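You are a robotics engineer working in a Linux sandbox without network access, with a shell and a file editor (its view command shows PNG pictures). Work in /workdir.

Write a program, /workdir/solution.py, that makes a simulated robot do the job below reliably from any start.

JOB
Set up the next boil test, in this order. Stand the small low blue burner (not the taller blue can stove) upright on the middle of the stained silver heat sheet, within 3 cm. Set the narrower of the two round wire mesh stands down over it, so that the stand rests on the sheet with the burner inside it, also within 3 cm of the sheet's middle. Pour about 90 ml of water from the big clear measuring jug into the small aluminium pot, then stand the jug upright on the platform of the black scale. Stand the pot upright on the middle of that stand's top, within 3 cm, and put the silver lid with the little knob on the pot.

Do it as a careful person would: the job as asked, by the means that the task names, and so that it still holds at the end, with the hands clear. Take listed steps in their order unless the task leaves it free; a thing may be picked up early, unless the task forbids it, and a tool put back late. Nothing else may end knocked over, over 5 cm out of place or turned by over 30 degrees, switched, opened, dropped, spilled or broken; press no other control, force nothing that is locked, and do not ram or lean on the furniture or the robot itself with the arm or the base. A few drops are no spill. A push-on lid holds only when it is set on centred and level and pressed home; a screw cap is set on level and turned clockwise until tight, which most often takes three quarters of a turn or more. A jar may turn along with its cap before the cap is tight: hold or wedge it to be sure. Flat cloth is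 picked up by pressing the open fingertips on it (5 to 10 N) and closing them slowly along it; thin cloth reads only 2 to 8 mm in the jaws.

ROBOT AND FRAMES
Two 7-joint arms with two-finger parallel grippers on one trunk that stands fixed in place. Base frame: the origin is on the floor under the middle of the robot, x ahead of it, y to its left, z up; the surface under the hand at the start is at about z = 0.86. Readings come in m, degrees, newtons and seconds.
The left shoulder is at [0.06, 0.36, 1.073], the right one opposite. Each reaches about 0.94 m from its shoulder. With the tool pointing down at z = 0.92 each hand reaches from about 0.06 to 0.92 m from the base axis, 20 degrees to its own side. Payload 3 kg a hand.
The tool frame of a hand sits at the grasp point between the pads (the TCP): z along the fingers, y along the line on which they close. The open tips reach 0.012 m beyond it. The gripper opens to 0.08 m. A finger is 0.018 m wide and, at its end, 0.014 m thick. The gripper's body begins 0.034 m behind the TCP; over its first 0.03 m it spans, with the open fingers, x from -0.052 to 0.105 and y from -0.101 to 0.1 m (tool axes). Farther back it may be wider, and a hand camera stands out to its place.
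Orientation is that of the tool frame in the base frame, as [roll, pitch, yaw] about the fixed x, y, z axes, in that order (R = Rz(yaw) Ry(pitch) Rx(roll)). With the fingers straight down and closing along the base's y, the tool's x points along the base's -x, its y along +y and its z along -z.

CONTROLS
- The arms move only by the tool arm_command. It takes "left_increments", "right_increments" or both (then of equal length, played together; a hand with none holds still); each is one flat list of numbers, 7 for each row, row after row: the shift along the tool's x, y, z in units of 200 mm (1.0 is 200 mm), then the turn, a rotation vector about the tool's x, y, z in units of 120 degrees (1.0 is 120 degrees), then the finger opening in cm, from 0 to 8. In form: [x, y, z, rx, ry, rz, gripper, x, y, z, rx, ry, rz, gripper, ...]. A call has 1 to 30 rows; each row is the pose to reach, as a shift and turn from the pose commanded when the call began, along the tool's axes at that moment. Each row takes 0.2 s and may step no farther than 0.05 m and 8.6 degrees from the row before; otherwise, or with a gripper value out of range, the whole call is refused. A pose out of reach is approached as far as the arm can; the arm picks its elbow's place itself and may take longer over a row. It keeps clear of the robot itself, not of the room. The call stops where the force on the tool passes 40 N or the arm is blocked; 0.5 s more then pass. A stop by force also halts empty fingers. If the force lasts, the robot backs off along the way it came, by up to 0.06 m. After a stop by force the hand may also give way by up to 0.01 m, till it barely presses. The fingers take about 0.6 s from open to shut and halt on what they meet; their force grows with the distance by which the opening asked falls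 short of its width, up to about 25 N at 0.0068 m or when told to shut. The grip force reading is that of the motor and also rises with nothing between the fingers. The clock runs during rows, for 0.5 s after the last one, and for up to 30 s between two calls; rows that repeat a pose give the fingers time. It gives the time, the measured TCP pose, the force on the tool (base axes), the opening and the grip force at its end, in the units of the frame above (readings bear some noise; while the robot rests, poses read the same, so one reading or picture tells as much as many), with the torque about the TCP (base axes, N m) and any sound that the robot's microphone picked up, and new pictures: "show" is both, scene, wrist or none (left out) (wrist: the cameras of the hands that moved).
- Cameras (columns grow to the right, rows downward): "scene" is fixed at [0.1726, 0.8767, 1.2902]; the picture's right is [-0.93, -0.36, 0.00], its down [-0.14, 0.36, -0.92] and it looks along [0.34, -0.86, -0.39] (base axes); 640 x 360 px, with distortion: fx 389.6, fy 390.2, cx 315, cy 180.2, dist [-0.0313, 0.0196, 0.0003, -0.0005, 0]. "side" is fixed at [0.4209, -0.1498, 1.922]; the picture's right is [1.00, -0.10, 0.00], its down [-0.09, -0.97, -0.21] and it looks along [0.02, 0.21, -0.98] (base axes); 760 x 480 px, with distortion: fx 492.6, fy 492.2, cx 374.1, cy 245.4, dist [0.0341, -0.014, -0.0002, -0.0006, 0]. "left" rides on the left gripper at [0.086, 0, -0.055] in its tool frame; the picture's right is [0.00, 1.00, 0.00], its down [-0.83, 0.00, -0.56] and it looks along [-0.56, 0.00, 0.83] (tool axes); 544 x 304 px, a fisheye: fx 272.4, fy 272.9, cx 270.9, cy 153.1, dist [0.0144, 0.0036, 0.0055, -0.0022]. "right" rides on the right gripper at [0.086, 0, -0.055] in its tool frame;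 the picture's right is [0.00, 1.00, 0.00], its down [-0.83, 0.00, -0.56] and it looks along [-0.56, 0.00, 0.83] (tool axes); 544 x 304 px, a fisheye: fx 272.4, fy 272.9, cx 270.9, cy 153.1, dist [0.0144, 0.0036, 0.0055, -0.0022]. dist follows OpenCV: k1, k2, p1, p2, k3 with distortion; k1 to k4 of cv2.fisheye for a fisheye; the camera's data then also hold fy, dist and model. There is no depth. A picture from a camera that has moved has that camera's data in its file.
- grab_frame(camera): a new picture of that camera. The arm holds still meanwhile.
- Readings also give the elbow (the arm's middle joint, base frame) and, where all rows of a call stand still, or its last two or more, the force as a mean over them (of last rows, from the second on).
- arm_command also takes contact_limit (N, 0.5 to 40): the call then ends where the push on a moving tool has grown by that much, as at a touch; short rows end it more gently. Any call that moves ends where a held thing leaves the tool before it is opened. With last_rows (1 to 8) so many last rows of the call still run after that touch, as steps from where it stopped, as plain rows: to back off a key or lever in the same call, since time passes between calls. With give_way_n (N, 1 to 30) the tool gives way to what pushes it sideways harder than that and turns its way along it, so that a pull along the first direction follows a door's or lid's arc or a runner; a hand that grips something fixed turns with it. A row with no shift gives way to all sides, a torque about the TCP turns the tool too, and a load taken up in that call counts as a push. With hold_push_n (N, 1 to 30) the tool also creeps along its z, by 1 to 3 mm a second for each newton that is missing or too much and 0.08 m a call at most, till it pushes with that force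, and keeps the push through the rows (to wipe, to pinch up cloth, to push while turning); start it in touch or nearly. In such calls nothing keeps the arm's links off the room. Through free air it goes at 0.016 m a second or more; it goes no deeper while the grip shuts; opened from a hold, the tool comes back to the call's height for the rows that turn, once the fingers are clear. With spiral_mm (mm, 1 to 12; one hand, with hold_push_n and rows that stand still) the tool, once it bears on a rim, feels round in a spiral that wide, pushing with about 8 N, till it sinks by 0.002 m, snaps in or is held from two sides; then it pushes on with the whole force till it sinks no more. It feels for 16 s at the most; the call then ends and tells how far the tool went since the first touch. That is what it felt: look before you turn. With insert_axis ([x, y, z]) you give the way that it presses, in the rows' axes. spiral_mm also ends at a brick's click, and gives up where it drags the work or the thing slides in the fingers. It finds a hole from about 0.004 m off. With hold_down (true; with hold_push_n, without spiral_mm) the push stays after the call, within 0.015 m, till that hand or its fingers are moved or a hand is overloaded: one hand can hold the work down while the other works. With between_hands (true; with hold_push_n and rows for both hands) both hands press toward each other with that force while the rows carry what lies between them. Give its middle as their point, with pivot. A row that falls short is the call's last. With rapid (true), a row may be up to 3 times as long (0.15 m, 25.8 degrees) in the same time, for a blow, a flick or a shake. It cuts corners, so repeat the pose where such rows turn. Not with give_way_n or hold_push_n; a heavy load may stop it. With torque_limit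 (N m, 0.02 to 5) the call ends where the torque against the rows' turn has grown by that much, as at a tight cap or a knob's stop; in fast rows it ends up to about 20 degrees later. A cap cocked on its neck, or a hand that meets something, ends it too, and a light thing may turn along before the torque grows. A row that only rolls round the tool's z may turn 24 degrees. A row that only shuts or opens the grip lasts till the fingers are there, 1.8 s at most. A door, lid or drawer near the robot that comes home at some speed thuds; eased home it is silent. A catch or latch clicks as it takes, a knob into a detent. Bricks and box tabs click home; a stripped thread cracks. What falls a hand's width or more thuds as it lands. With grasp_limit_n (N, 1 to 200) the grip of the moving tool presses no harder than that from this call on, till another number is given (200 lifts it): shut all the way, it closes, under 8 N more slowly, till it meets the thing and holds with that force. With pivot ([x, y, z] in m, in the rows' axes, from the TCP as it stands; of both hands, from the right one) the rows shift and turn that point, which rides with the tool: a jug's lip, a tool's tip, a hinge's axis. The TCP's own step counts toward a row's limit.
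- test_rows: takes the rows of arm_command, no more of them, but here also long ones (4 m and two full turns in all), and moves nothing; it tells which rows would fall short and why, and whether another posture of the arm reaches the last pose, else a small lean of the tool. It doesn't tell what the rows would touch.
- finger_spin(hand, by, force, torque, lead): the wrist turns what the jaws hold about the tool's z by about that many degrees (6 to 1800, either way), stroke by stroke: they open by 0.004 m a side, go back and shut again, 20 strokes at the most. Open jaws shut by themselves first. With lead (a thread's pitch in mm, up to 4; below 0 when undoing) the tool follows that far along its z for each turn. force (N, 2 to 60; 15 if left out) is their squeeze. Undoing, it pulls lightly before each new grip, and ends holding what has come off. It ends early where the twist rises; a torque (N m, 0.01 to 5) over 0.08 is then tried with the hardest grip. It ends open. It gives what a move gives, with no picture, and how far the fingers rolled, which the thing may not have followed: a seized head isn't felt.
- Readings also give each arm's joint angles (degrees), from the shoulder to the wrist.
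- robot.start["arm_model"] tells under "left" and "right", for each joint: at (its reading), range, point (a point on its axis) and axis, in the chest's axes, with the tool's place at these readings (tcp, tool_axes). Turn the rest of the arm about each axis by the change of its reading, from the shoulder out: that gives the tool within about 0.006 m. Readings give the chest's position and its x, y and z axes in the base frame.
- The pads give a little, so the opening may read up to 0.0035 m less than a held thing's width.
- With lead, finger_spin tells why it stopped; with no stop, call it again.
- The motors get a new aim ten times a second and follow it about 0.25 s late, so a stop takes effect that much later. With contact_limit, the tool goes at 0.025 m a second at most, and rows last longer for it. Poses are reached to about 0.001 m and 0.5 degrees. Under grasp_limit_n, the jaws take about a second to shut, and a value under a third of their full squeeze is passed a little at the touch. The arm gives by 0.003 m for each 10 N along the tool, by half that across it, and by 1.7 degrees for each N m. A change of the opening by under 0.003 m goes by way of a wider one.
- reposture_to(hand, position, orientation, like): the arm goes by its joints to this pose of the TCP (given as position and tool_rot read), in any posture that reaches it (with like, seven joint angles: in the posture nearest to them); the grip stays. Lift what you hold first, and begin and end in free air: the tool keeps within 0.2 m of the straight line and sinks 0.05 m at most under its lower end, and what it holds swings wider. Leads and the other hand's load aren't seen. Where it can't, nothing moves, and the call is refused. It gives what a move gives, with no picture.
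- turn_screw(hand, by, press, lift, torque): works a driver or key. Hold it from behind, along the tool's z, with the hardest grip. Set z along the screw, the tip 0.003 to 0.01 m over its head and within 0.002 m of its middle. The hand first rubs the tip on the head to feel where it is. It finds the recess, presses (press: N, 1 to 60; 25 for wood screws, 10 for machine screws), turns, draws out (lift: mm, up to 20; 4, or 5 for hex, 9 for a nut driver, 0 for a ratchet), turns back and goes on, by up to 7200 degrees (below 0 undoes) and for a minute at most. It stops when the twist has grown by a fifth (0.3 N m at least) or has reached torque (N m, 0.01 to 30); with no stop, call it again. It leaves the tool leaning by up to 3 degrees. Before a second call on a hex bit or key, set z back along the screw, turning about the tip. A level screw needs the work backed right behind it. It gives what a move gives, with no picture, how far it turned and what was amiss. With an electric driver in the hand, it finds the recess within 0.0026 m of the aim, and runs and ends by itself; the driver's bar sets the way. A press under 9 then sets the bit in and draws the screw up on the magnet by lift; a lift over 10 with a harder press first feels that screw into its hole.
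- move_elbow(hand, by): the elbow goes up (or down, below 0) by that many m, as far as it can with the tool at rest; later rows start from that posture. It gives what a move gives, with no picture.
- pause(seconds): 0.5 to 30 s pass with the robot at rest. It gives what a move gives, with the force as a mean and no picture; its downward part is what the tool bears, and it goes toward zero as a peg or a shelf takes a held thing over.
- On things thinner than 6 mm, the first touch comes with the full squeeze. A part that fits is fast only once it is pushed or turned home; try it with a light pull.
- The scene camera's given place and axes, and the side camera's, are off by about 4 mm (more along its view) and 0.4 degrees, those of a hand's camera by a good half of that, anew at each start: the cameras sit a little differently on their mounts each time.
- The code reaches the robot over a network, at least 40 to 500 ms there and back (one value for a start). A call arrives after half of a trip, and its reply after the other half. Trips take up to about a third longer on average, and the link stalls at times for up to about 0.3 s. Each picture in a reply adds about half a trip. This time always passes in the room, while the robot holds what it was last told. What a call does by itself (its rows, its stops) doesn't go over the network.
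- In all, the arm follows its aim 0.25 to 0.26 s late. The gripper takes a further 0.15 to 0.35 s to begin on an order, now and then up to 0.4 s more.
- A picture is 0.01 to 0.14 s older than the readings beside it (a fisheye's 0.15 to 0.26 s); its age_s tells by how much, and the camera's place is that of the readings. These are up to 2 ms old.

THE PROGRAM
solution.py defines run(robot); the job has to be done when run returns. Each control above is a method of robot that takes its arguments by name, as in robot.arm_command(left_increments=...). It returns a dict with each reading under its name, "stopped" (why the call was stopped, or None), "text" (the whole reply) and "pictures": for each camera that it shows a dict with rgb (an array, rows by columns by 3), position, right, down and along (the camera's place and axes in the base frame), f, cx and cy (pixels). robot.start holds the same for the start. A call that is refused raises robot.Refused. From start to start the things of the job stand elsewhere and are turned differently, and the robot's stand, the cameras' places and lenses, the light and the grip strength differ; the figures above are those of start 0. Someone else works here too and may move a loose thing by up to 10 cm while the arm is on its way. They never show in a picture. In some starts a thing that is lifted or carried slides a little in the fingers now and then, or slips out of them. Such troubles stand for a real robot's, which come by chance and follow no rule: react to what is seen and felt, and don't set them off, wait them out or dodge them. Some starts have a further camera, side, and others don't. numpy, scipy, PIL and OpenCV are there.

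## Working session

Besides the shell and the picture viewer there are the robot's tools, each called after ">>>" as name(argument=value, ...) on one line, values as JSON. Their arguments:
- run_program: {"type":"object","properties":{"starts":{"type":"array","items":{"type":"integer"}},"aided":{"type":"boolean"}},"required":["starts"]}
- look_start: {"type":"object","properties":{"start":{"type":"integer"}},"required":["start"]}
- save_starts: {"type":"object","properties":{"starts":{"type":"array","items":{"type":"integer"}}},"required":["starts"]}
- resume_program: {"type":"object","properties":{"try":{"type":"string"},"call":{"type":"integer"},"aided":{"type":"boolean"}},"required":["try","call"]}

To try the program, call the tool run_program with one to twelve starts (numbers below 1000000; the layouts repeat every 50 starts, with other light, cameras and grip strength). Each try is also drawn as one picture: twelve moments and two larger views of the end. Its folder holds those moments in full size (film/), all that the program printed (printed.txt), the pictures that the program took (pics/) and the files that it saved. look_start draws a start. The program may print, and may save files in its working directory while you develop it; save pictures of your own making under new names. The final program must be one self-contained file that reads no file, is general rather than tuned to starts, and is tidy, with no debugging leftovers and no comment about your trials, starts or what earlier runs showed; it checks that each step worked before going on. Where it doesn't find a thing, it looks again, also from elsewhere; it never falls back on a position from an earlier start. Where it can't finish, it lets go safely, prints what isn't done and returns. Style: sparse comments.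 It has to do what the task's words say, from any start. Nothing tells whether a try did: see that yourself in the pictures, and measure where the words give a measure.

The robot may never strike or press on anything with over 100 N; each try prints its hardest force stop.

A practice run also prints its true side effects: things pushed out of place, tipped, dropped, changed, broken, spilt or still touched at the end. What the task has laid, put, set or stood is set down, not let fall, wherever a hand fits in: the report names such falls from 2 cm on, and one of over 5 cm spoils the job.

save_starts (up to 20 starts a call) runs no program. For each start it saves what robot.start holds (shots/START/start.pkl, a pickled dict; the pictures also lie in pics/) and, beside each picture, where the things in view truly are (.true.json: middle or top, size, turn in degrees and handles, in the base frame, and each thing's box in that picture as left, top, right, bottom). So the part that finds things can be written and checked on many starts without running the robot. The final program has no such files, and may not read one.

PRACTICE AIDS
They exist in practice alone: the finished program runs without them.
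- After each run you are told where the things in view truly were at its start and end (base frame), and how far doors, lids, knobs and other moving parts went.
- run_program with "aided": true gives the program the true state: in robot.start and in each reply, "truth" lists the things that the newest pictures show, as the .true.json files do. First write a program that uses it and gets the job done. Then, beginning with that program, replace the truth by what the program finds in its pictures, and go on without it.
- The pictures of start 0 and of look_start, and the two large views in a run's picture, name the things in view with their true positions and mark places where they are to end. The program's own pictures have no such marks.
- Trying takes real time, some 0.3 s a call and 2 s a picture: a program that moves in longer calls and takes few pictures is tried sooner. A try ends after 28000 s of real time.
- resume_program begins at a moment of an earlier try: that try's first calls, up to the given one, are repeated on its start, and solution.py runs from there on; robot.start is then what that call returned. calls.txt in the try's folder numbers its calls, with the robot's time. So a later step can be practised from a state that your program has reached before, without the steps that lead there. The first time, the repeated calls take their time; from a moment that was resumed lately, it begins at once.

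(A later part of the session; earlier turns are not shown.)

View /workdir/m.png

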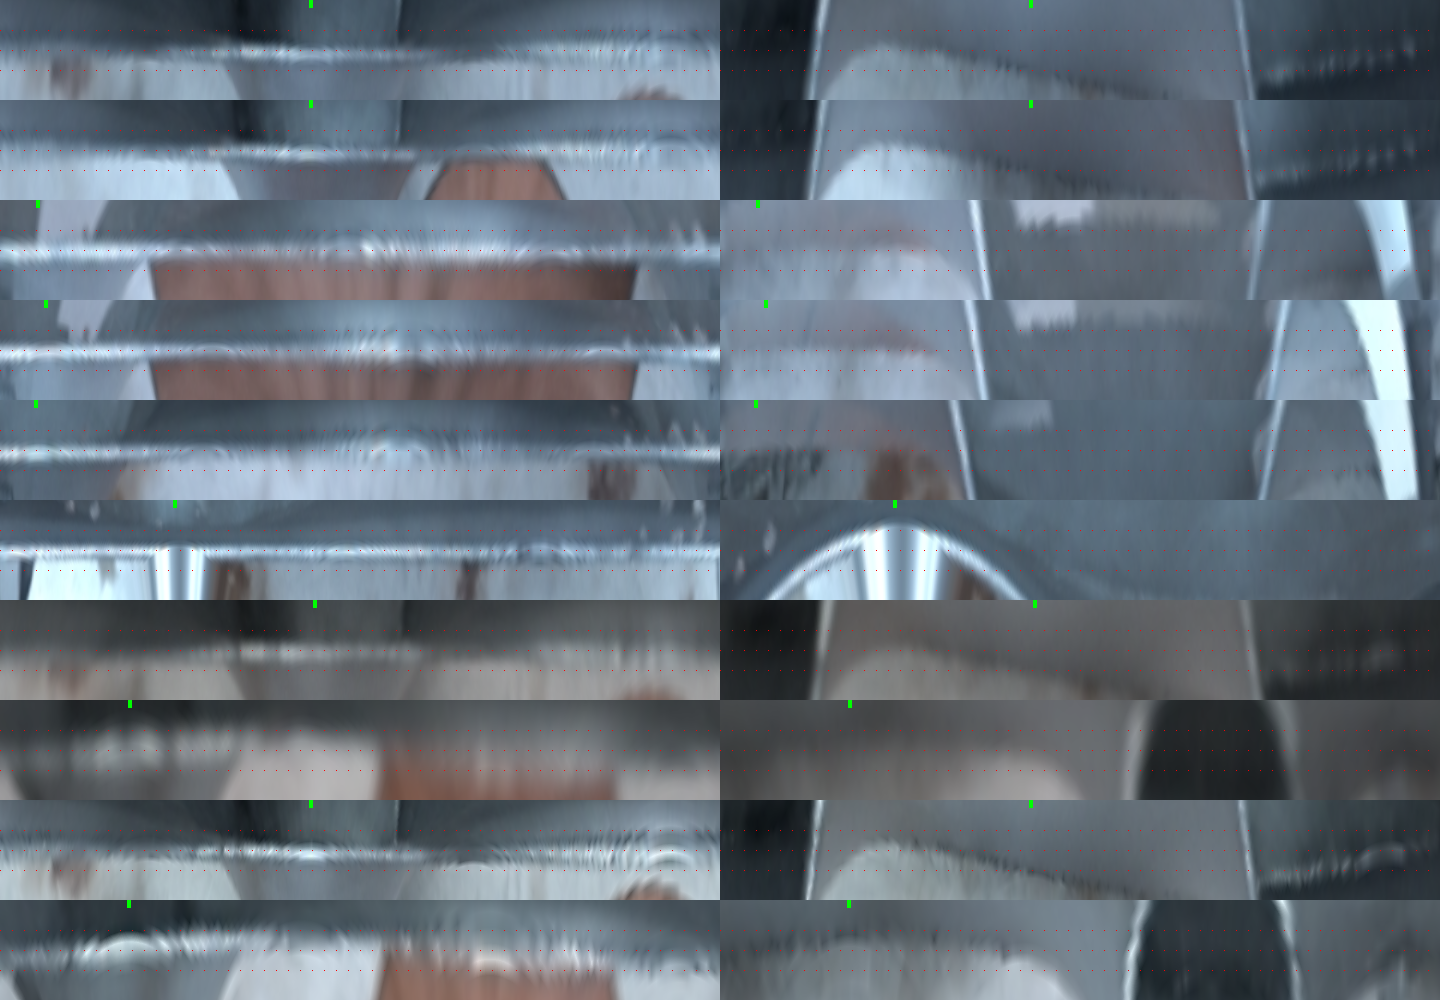

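```bash
cd /workdir; cat dev/core.py
```

```text
"""Sets up the boil test: burner, mesh stand, 90 ml of water, jug on the scale, pot and lid."""
from dataclasses import dataclass, replace

import cv2
import numpy as np
from scipy.optimize import least_squares
from scipy.spatial.transform import Rotation

TABLE = 0.86
SHEET = TABLE + 0.002
UP = np.array([0.0, 0.0, 1.0])
SHOULDERS = {'left': np.array([0.06, 0.36]), 'right': np.array([0.06, -0.36])}


class Trouble(Exception):
    """The job cannot go on."""


def norm(v):
    return np.linalg.norm(v, axis=-1)


def heading(degrees):
    a = np.radians(degrees)
    return np.stack([np.cos(a), np.sin(a), 0 * a], -1)


def azimuth(v):
    return np.degrees(np.arctan2(v[1], v[0]))


def wrap(degrees, period=360):
    return (degrees + period / 2) % period - period / 2


def turn(axis, degrees):
    return Rotation.from_rotvec(np.asarray(axis, float) * degrees, degrees=True).as_matrix()


def angle(R, S):
    return np.degrees(Rotation.from_matrix(R.T @ S).magnitude())


def down(yaw, pitch=0):
    """Tool axes with the fingers down, swung toward the heading yaw by pitch."""
    return turn(UP, yaw) @ turn([0, 1, 0], -pitch) @ np.diag([-1.0, 1.0, -1.0])


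def at(point, z):
    return np.array([point[0], point[1], z])


@dataclass
class Thing:
    name: str
    base: np.ndarray
    yaw: float = 0.0
    tilt: float = 0.0

    def columns(self):
        """Upright cylinders that cover it, as (foot, radius, height)."""
        return [(self.base + out * heading(self.yaw), r, h) for out, r, h in COLUMNS[self.name]]


COLUMNS = {
    'burner': [(0, 0.025, 0.022)],
    'lid': [(0, 0.034, 0.021)],
    'pot': [(0, 0.034, 0.059), (0.040, 0.009, 0.050)],
    'stand': [(-0.0075, 0.028, 0.037), (0.0075, 0.028, 0.037)],
    'jug': [(0, 0.060, 0.145), (0.085, 0.020, 0.145), (-0.060, 0.014, 0.145)],
    'scale': [(0, 0.085, 0.0)],
}


def outline(thing):
    ring = heading(np.arange(0, 360, 30))
    return np.concatenate([foot + r * ring + k * h * UP for foot, r, h in thing.columns() for k in (0, 1)])


def hand_points(opening):
    """Points on the fingers, body, camera and wrist in the tool frame."""
    half = opening / 2
    finger = [(half, 0.012), (half + 0.014, 0.012), (half + 0.024, -0.015)]
    points = [(x, s * y, z) for x in (-0.009, 0.009) for s in (-1, 1) for y, z in finger]
    points += [(x, y, -0.034) for x in (-0.024, 0.024) for y in np.linspace(-0.102, 0.102, 9)]
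    points += [(x, y, -0.045) for x in (-0.053, 0.07, 0.11) for y in (-0.018, 0.018)]
    points += [0.06 * heading(a) - 0.09 * UP for a in range(0, 360, 45)]
    return np.array(points)


def clearance(points, things):
    """Least gap between points (last two axes) and things."""
    gap = np.ones(points.shape[:-2])
    for thing in things:
        for foot, r, h in thing.columns():
            each = np.maximum(norm(points[..., :2] - foot[:2]) - r, points[..., 2] - foot[2] - h)
            gap = np.minimum(gap, each.min(-1))
    return gap


class Arm:
    """One arm, moved by poses in the base frame."""

    def __init__(self, robot, side):
        self.robot, self.side = robot, side
        self.reading = robot.start
        self.grip = 8.0
        self.load = None
        self.p, self.R = self.measured()
        self.yaw = self.reachable_yaw(azimuth(-self.R[:, 0]), self.p)

    def read(self, name):
        return np.array(self.reading[f'{self.side}_{name}'])

    def measured(self):
        return self.read('position'), Rotation.from_euler('xyz', self.read('tool_rot'), degrees=True).as_matrix()

    def bearing(self, point):
        return azimuth(point[:2] - SHOULDERS[self.side])

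    def wrist_angle(self, yaw, point):
        """Last joint's angle from the middle of its range, with the fingers down."""
        return (yaw - self.bearing(point)) * (1 if self.side == 'left' else -1) + 45

    def reachable_yaw(self, yaw, point):
        return min((wrap(yaw) + k for k in (-360, 0, 360)), key=lambda a: abs(self.wrist_angle(a, point)))

    def follow(self, poses, **options):
        """Runs through the poses and returns why it stopped short, or None."""
        for first in range(0, len(poses), 30):
            rows = []
            for p, R in poses[first:first + 30]:
                spin = Rotation.from_matrix(self.R.T @ R).as_rotvec(degrees=True)
                rows += [*(self.R.T @ (p - self.p) / 0.2), *(spin / 120), self.grip]
            self.reading = self.robot.arm_command(**{f'{self.side}_increments': [float(v) for v in rows]}, **options)
            self.p, self.R = p, R
            here, axes = self.measured()
            stopped = self.reading['stopped']
            if not stopped and (norm(here - p) > 0.012 or angle(axes, R) > 4):
                stopped = 'fell short'
            if stopped:
                self.p, self.R = here, axes
                return stopped
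        return None

    def move(self, p=None, R=None, yaw=None, step=0.035, swing=7.0, **options):
        """Straight move that eases in and out; with yaw, the wrist turns to it the way that its range allows."""
        p = self.p if p is None else np.asarray(p, float)
        spin = 0.0 if yaw is None else yaw - self.yaw
        if R is None:
            R = self.R if yaw is None else down(yaw)
        rest = Rotation.from_matrix(self.R.T @ turn(UP, -spin) @ R).as_rotvec(degrees=True)
        rows = max(norm(p - self.p) / step, (abs(spin) + norm(rest)) / swing)
        speed = np.minimum(1, np.minimum.reduce([k := np.arange(1, int(rows) + 4), k[::-1]]) / 3)
        while speed.sum() < rows:
            speed = np.insert(speed, len(speed) // 2, 1.0)
        poses = [(self.p + (p - self.p) * s, turn(UP, spin * s) @ self.R @ turn(rest, s))
                 for s in np.cumsum(speed) / speed.sum()]
        before = self.R
        stopped = self.follow(poses, **options)
        if stopped:
            done = min(range(len(poses)), key=lambda i: angle(poses[i][1], self.R) + 1e3 * norm(poses[i][0] - self.p))
            spin *= np.cumsum(speed)[done] / speed.sum()
        self.yaw += spin
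        return stopped

    def settle(self, p, R=None):
        """Creeps to p until the measured position agrees."""
        R = self.R if R is None else R
        for _ in range(3):
            self.move(p, R, step=0.008, swing=2)
            here, axes = self.measured()
            if norm(here - p) < 0.0008 and angle(axes, R) < 0.6:
                break
            self.p, self.R = here, axes

    def fingers(self, opening, force=200):
        self.grip = 100 * opening
        self.follow([(self.p, self.R)] * 6, grasp_limit_n=force)

    def pause(self, seconds):
        self.reading = self.robot.pause(seconds=seconds)
```

```bash
cd /workdir; cat dev/job.py; cat dev/aid.py
```

```text
@dataclass
class Grip:
    height: float
    width: float
    opening: float
    force: float


GRIPS = {
    'burner': Grip(0.017, 0.048, 0.072, 20),
    'stand': Grip(0.036, 0.055, 0.070, 10),
    'pot': Grip(0.042, 0.062, 0.080, 20),
    'lid': Grip(0.023, 0.014, 0.040, 15),
    'jug': Grip(0.116, 0.048, 0.072, 200),
}
JUG_GRIP_OUT = 0.079
JUG_LIP = np.array([-0.0725, 0.0, 0.145])
HOVER = 0.06


class Job:
    def __init__(self, robot, eyes):
        self.left, self.right = Arm(robot, 'left'), Arm(robot, 'right')
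        self.eyes = eyes
        self.things = {}
        self.middle = None

    # Moving about

    def others(self, *names):
        return [t for t in self.things.values() if t.name not in names]

    def carried(self, arm):
        """The load as it hangs in the hand."""
        name, offset, yaw = arm.load
        return Thing(name, arm.p + arm.R @ offset, arm.yaw + yaw)

    def bulk(self, arm):
        points = hand_points(arm.grip / 100 if arm.load is None else GRIPS[arm.load[0]].width)
        if arm.load is None:
            return points
        return np.concatenate([points, (outline(self.carried(arm)) - arm.p) @ arm.R])

    def travel(self, arm, p, yaw, pitch=0, gap=0.015):
        """Goes to a pose, as low as the things on the way allow."""
        step = 0.035 if arm.load is None else 0.02
        points = self.bulk(arm)
        things = self.others(arm.load[0]) if arm.load else self.others()
        shares = np.linspace(0, 1, 40)
        lean = np.degrees(np.arcsin(arm.R[2, 0]))
        sweep = np.array([points @ down(arm.yaw + (yaw - arm.yaw) * s, -lean + (pitch + lean) * s).T
                          + at(arm.p + (p - arm.p) * s, 0) for s in shares])
        level = arm.p[2] + (p[2] - arm.p[2]) * shares
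        stopped = None
        if clearance(sweep + level[:, None, None] * UP, things).min() < gap:
            z = min(arm.p[2], p[2])
            while clearance(sweep + z * UP, things).min() < gap:
                z += 0.004
            if z > arm.p[2]:
                stopped = arm.move(at(arm.p, z), step=step)
            stopped = stopped or arm.move(at(p, max(z, p[2]) if z < arm.p[2] else z), down(yaw, pitch), yaw, step=step)
        return stopped or arm.move(p, down(yaw, pitch), yaw, step=step)

    def park(self, arm):
        side = 1 if arm is self.left else -1
        self.travel(arm, np.array([0.38, side * 0.42, 1.16]), 0)

    def hand_gap(self, name, base, yaw, opening):
        """Room round the hand when it holds the named thing at base."""
        points = hand_points(opening) @ down(yaw).T + base + GRIPS[name].height * UP
        return float(clearance(points, self.others(name)))

    def hand_score(self, name, base, yaw, opening):
        wrist = abs(self.left.wrist_angle(yaw, base))
        if wrist > 150:
            return -1.0
        return min(self.hand_gap(name, base, yaw, opening), 0.02) - 2e-5 * wrist

    # Picking up and setting down

    def holds(self, arm):
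        return arm.load is not None and abs(arm.read('opening') - GRIPS[arm.load[0]].width) < 0.008

    def drop_load(self, arm):
        """Notes that the load has left the fingers."""
        name = arm.load[0]
        self.things[name] = replace(self.carried(arm), base=at(self.carried(arm).base, TABLE))
        arm.load = None
        arm.fingers(GRIPS[name].opening)

    def grasp_yaw(self, thing, target):
        grip = GRIPS[thing.name]
        yaws = np.arange(-240, 130, 5.0)
        if thing.name == 'stand':
            yaws = thing.yaw + np.array([-360, -180, 0, 180])
        elif thing.name == 'pot':
            yaws = yaws[abs(wrap(yaws - thing.yaw, 180)) < 45]
        return max(yaws, key=lambda yaw: self.hand_score(thing.name, thing.base, yaw, grip.opening)
                   - 2e-5 * abs(yaw - target))

    def pick(self, name, target_yaw):
        arm, grip = self.left, GRIPS[name]
        for _ in range(6):
            thing = self.things[name]
            yaw = self.grasp_yaw(thing, target_yaw)
            arm.grip = 100 * grip.opening
            self.travel(arm, thing.base + (grip.height + HOVER) * UP, yaw)
            seen = self.look(arm, name)
            if norm(seen.base - thing.base) > 0.015 or arm.p[2] > seen.base[2] + grip.height + HOVER + 0.01:
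                continue
            if name == 'stand':
                yaw += wrap(seen.yaw - yaw, 180)
            spot = seen.base + grip.height * UP
            arm.move(spot + 0.04 * UP, yaw=yaw, step=0.015)
            arm.settle(spot + 0.035 * UP)
            if not arm.move(spot, step=0.006, contact_limit=4):
                arm.fingers(0, grip.force)
                arm.load = (name, -grip.height * arm.R.T @ UP, seen.yaw - yaw)
                if self.holds(arm):
                    arm.move(spot + 0.015 * UP, step=0.008)
                if self.holds(arm):
                    return
                self.drop_load(arm)
            arm.move(spot + HOVER * UP, step=0.015)
        raise Trouble(f'could not pick up the {name}')

    def regard_load(self, arm):
        """Measures how the load hangs in the hand; False if it is gone."""
        seen = self.eyes.held(arm, self.carried(arm)) if self.holds(arm) else None
        if seen is None:
            self.drop_load(arm)
            return False
        here, axes = arm.measured()
        arm.load = (seen.name, axes.T @ (seen.base - here), seen.yaw - arm.yaw)
        return True

    def set_down(self, arm, base, yaw, above=0.012, opening=None):
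        """Sets the load down with its base at the given point; False if it was lost on the way."""
        name = arm.load[0]
        grip = GRIPS[name]
        self.travel(arm, base - down(yaw) @ arm.load[1] + above * UP, yaw, gap=0.008)
        if not self.regard_load(arm):
            return False
        spot = base - down(yaw) @ arm.load[1]
        arm.settle(spot + (above - 0.003) * UP, down(yaw))
        arm.move(spot - 0.006 * UP, step=0.003, contact_limit=2)
        debug('set', name, 'short by', round(1000 * (arm.measured()[0][2] - spot[2]), 1), arm.reading['stopped'], arm.read('opening'))
        self.things[name] = replace(self.carried(arm), base=base)
        arm.load = None
        arm.fingers(opening or grip.opening)
        arm.move(spot + HOVER * UP, step=0.012)
        return True

    def look(self, arm, name):
        seen = self.eyes.near(arm, self.things[name])
        if seen is None:
            seen = self.search(name)
        self.things[name] = seen
        return seen

    def search(self, name):
        arm = self.right if name == 'jug' else self.left
        for x, y in ((0.36, 0.25), (0.5, 0.15), (0.36, 0.1)):
            self.travel(arm, np.array([x, y if arm is self.left else -y, 1.2]), 0, -10)
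            seen = self.eyes.anywhere(arm, name)
            if seen:
                return seen
        raise Trouble(f'cannot find the {name}')

    # The steps

    def survey(self):
        self.travel(self.right, np.array([0.36, -0.22, 1.2]), 0, -10)
        self.travel(self.left, np.array([0.36, 0.25, 1.2]), 0, -10)
        self.things, self.middle = self.eyes.survey(self.left, self.right)
        self.park(self.right)

    def pour_spot(self):
        best = None
        for x in np.arange(-0.26, -0.05, 0.01):
            for y in np.arange(-0.25, 0.0, 0.01):
                spot = self.middle + [x, y, 0]
                edge = max(-0.115 - x, -0.17 - y)
                if abs(edge) < 0.04:
                    continue
                spot[2] = TABLE if edge > 0 else SHEET
                gap = clearance(outline(Thing('pot', spot)), self.others('pot'))
                score = min(gap, 0.05) - 0.1 * norm(spot[:2] - self.middle[:2] - [-0.07, -0.125])
                if best is None or score > best[0]:
                    best = score, spot
        return best[1]

    def clear_pot(self):
        for _ in range(4):
            spot = self.pour_spot()
            self.pick('pot', 20)
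            yaw = max(np.arange(-180, 100, 5.0), key=lambda a: self.hand_score('pot', spot, a, 0.08) - 5e-5 * abs(a - self.left.yaw))
            if self.set_down(self.left, spot, yaw) and norm(self.look(self.left, 'pot').base - spot) < 0.01:
                return
        raise Trouble('could not move the pot aside')

    def place_burner(self):
        for _ in range(4):
            stand = self.things['stand']
            away = at(self.middle - stand.base, 0)
            spot = self.middle + away / norm(away) * np.clip(0.067 - norm(away), 0, 0.014)
            yaw = max(np.arange(-180, 100, 5.0), key=lambda a: self.hand_score('burner', spot, a, 0.06))
            self.pick('burner', yaw)
            if self.set_down(self.left, spot, yaw, opening=0.06) and norm(self.look(self.left, 'burner').base - spot) < 0.01:
                return
        raise Trouble('could not place the burner')

    def place_stand(self):
        for _ in range(4):
            self.pick('stand', -60)
            arm = self.left
            burner = self.things['burner']
            del self.things['burner']
            arm.move(arm.p + 0.02 * UP, step=0.01)
            self.travel(arm, at(burner.base + 0.04 * heading(arm.yaw), arm.p[2] + 0.02), arm.yaw)
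            self.things['burner'] = burner
            burner = self.look(arm, 'burner')
            if self.set_down(arm, burner.base, arm.yaw, above=0.032) and norm(self.look(arm, 'stand').base - burner.base) < 0.012:
                return
        raise Trouble('could not place the stand')

    def pick_jug(self):
        arm, grip = self.right, GRIPS['jug']
        for _ in range(6):
            jug = self.things['jug']
            yaw = min((arm.reachable_yaw(jug.yaw + s, jug.base) for s in (-90, 90)),
                      key=lambda a: abs(arm.wrist_angle(a, jug.base)) - 60 * (abs(wrap(jug.yaw - a - 90)) < 1))
            arm.grip = 100 * grip.opening
            self.travel(arm, jug.base + JUG_GRIP_OUT * heading(jug.yaw) + (grip.height + HOVER) * UP, yaw)
            seen = self.look(arm, 'jug')
            if norm(seen.base - jug.base) > 0.015 or abs(wrap(seen.yaw - jug.yaw)) > 12:
                continue
            yaw += wrap(seen.yaw - jug.yaw)
            spot = seen.base + JUG_GRIP_OUT * heading(seen.yaw) + grip.height * UP
            arm.move(spot + 0.05 * UP, yaw=yaw, step=0.015)
            if not arm.move(spot, step=0.006, contact_limit=4):
                arm.fingers(0)
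                arm.load = ('jug', arm.R.T @ (seen.base - spot), seen.yaw - yaw)
                if self.holds(arm):
                    arm.move(spot + 0.03 * UP, step=0.006)
                if self.holds(arm):
                    return
                self.drop_load(arm)
            arm.move(spot + HOVER * UP, step=0.015)
        raise Trouble('could not pick up the jug')

    def pour(self):
        arm = self.right
        self.travel(self.left, np.array([0.3, 0.42, 1.12]), -30)
        self.pick_jug()
        self.regard_load(arm)
        name, offset, spin = arm.load
        yaw = arm.reachable_yaw(90 - spin, self.things['pot'].base)
        upright = down(yaw)
        lip = offset + upright.T @ (turn(UP, 90) @ JUG_LIP)
        arm.pause(20)
        full = arm.read('mean force')[2]

        def pose(tilt, pot, back=0.012):
            R = turn([1, 0, 0], tilt) @ upright
            low = 0.145 * np.cos(np.radians(tilt)) - 0.0245 * np.sin(np.radians(tilt))
            tip = at(pot.base + [0, back, 0], max(0.935, 0.906 + low))
            return tip - R @ lip, R

        pot = self.things['pot']
        start = pose(0, pot)[0] + [0, -0.08, 0]
        self.travel(arm, start, yaw)
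        self.eyes.held(arm, self.carried(arm))
        self.travel(self.left, at(pot.base + [-0.27, 0.16, 0], 1.06), -35, 10)
        pot = self.look(self.left, 'pot')
        ramp = np.arange(2, 51, 2.0)
        arm.follow([(pose(t, pot)[0] + [0, -0.08 * (1 - t / 50), 0], pose(t, pot)[1]) for t in ramp])
        pot = self.look(self.left, 'pot')
        arm.move(*pose(50, pot), step=0.01)
        self.eyes.held(arm, self.carried(arm))
        for tilt in np.arange(54, 68, 1.0):
            arm.move(*pose(tilt, pot), step=0.005, swing=1)
            arm.pause(2)
            force = arm.read('mean force')[2]
            self.look(self.left, 'pot')
            debug('tilt', tilt, 'true', self.eyes.truth['water jug']['tilt'], 'gone', round(force - full, 2), arm.read('moment'), arm.read('joint angles'))
            if force - full > 0.7:
                break
        arm.follow([pose(t, pot) for t in np.arange(tilt - 2, 49, -2.0)])
        arm.follow([(pose(t, pot)[0] + [0, -0.08 * (1 - t / 50), 0], pose(t, pot)[1]) for t in np.arange(48, -1, -2.0)])
        arm.pause(20)
        debug('poured', round(arm.read('mean force')[2] - full, 2))
        self.travel(self.left, np.array([0.3, 0.42, 1.12]), -30)

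    def place_jug(self):
        arm = self.right
        scale = self.things['scale']
        if not self.set_down(arm, scale.base, arm.yaw if arm.yaw < 90 else 120):
            raise Trouble('lost the jug')
        self.look(arm, 'jug')
        self.park(arm)

    def place_pot(self):
        arm = self.left
        for _ in range(4):
            pot = self.things['pot']
            self.travel(arm, pot.base + [0.06, 0, 0.12], 0, -20)
            self.look(arm, 'pot')
            self.pick('pot', -60)
            stand = self.things['stand']
            yaw = arm.yaw
            self.travel(arm, at(stand.base + 0.06 * heading(yaw), stand.base[2] + 0.037 + 0.042 + 0.03), yaw)
            stand = self.look(arm, 'stand')
            top = stand.base + 0.037 * UP
            if self.set_down(arm, top, yaw) and norm(self.look(arm, 'pot').base - top) < 0.01:
                return
        raise Trouble('could not place the pot')

    def place_lid(self):
        arm = self.left
        for _ in range(4):
            self.pick('lid', 0)
            pot = self.things['pot']
            yaw = 0
            self.travel(arm, at(pot.base + 0.05 * heading(yaw), pot.base[2] + 0.059 + 0.023 + 0.03), yaw)
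            pot = self.look(arm, 'pot')
            top = pot.base + 0.057 * UP
            if self.set_down(arm, top, yaw) and norm(self.look(arm, 'lid').base - top) < 0.006:
                return
        raise Trouble('could not place the lid')

    def run(self):
        for step in (self.survey, self.clear_pot, self.place_burner, self.place_stand, self.pour, self.place_jug,
                     self.place_pot, self.place_lid):
            debug('==', step.__name__)
            step()
        self.park(self.left)


import pickle, time, traceback
NAMES = {'burner': 'small blue burner', 'stand': 'small mesh pot stand', 'pot': 'aluminium pot', 'lid': 'aluminium pot lid', 'jug': 'water jug', 'scale': 'scale platform'}
T0 = time.time(); LOG = []; CALLS = []; NOW = [0.0]; DBG = []
def debug(*a):
    DBG.append('%.0f/%.0f ' % (NOW[0], time.time() - T0) + ' '.join(str(x) for x in a))

class Spy:
    def __init__(s, robot): s._r = robot; s.start = robot.start; s.Refused = robot.Refused
    def __getattr__(s, k):
        f = getattr(s._r, k)
        def g(**kw):
            rep = f(**kw)
            if 'time' in rep: NOW[0] = rep['time']
            CALLS.append((k, kw, {a: b for a, b in rep.items() if a != 'pictures'}))
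            if rep.get('stopped') and 'as much as was asked' not in rep['stopped']: debug('STOP', rep['stopped'])
            return rep
        return g

def thing_from(name, t):
    if name == 'scale': return Thing(name, np.array(t['top']))
    b = at(t['centre'], t['foot_top_z'][0]); yaw = t['yaw']
    if name == 'jug': b = b - 0.0135 * heading(yaw)
    if name == 'pot': b = b - 0.005 * heading(yaw + 90); yaw += 125
    return Thing(name, b, yaw, t.get('tilt', 0))

class AidedEyes:
    def __init__(s, robot):
        s.robot = robot; s.truth = {t['name']: t for t in robot.start['truth']}
    def shot(s, arm, tag, prior=None):
        rep = s.robot.grab_frame(camera=arm.side)
        now = {t['name']: t for t in rep['truth']}
        for n, t in now.items():
            if n in s.truth and 'centre' in t and norm(np.subtract(t['centre'], s.truth[n]['centre'])) > 0.004 and not (arm.load and NAMES[arm.load[0]] == n):
                debug('   moved', n, s.truth[n]['centre'], '->', t['centre'], t['yaw'], t.get('tilt'))
        s.truth.update(now)
        LOG.append(dict(tag=tag, cam=arm.side, pic=rep['pictures'][arm.side], state={k: v for k, v in arm.reading.items() if k not in ('pictures', 'text')}, truth=dict(s.truth), now=list(now), load=arm.load,
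                        prior=None if prior is None else (prior.name, prior.base, prior.yaw), t=NOW[0]))
        return now
    def survey(s, left, right):
        s.shot(left, 'survey'); s.shot(right, 'survey')
        things = {n: thing_from(n, s.truth[k]) for n, k in NAMES.items()}
        return things, at(np.array(s.truth['aluminium heat sheet']['centre']) + [0.001, 0.006, 0], SHEET)
    def near(s, arm, thing):
        now = s.shot(arm, 'near ' + thing.name, thing)
        if NAMES[thing.name] in now:
            seen = thing_from(thing.name, now[NAMES[thing.name]])
            debug('near', thing.name, ((seen.base - thing.base) * 1000).round(1), 'yaw', seen.yaw, 'tilt', seen.tilt)
            return seen
        debug('not in view', thing.name)
    def held(s, arm, thing):
        now = s.shot(arm, 'held ' + thing.name, thing)
        seen = thing_from(thing.name, s.truth[NAMES[thing.name]])
        debug('held', thing.name, NAMES[thing.name] in now, ((seen.base - thing.base) * 1000).round(1), 'yaw', seen.yaw, 'tilt', seen.tilt, arm.read('opening'))
        return seen if NAMES[thing.name] in now else thing
    def anywhere(s, arm, name):
        now = s.shot(arm, 'any ' + name)
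        if NAMES[name] in now: return thing_from(name, now[NAMES[name]])

def run(robot):
    robot = Spy(robot)
    try:
        Job(robot, AidedEyes(robot)).run()
    except Exception:
        debug(traceback.format_exc()); print(traceback.format_exc()[-600:])
    debug('end')
    pickle.dump(LOG, open('log.pkl', 'wb')); pickle.dump(CALLS, open('calls.pkl', 'wb')); open('dbg.txt', 'w').write('\n'.join(DBG) + '\n')
    print(DBG[-1])
```

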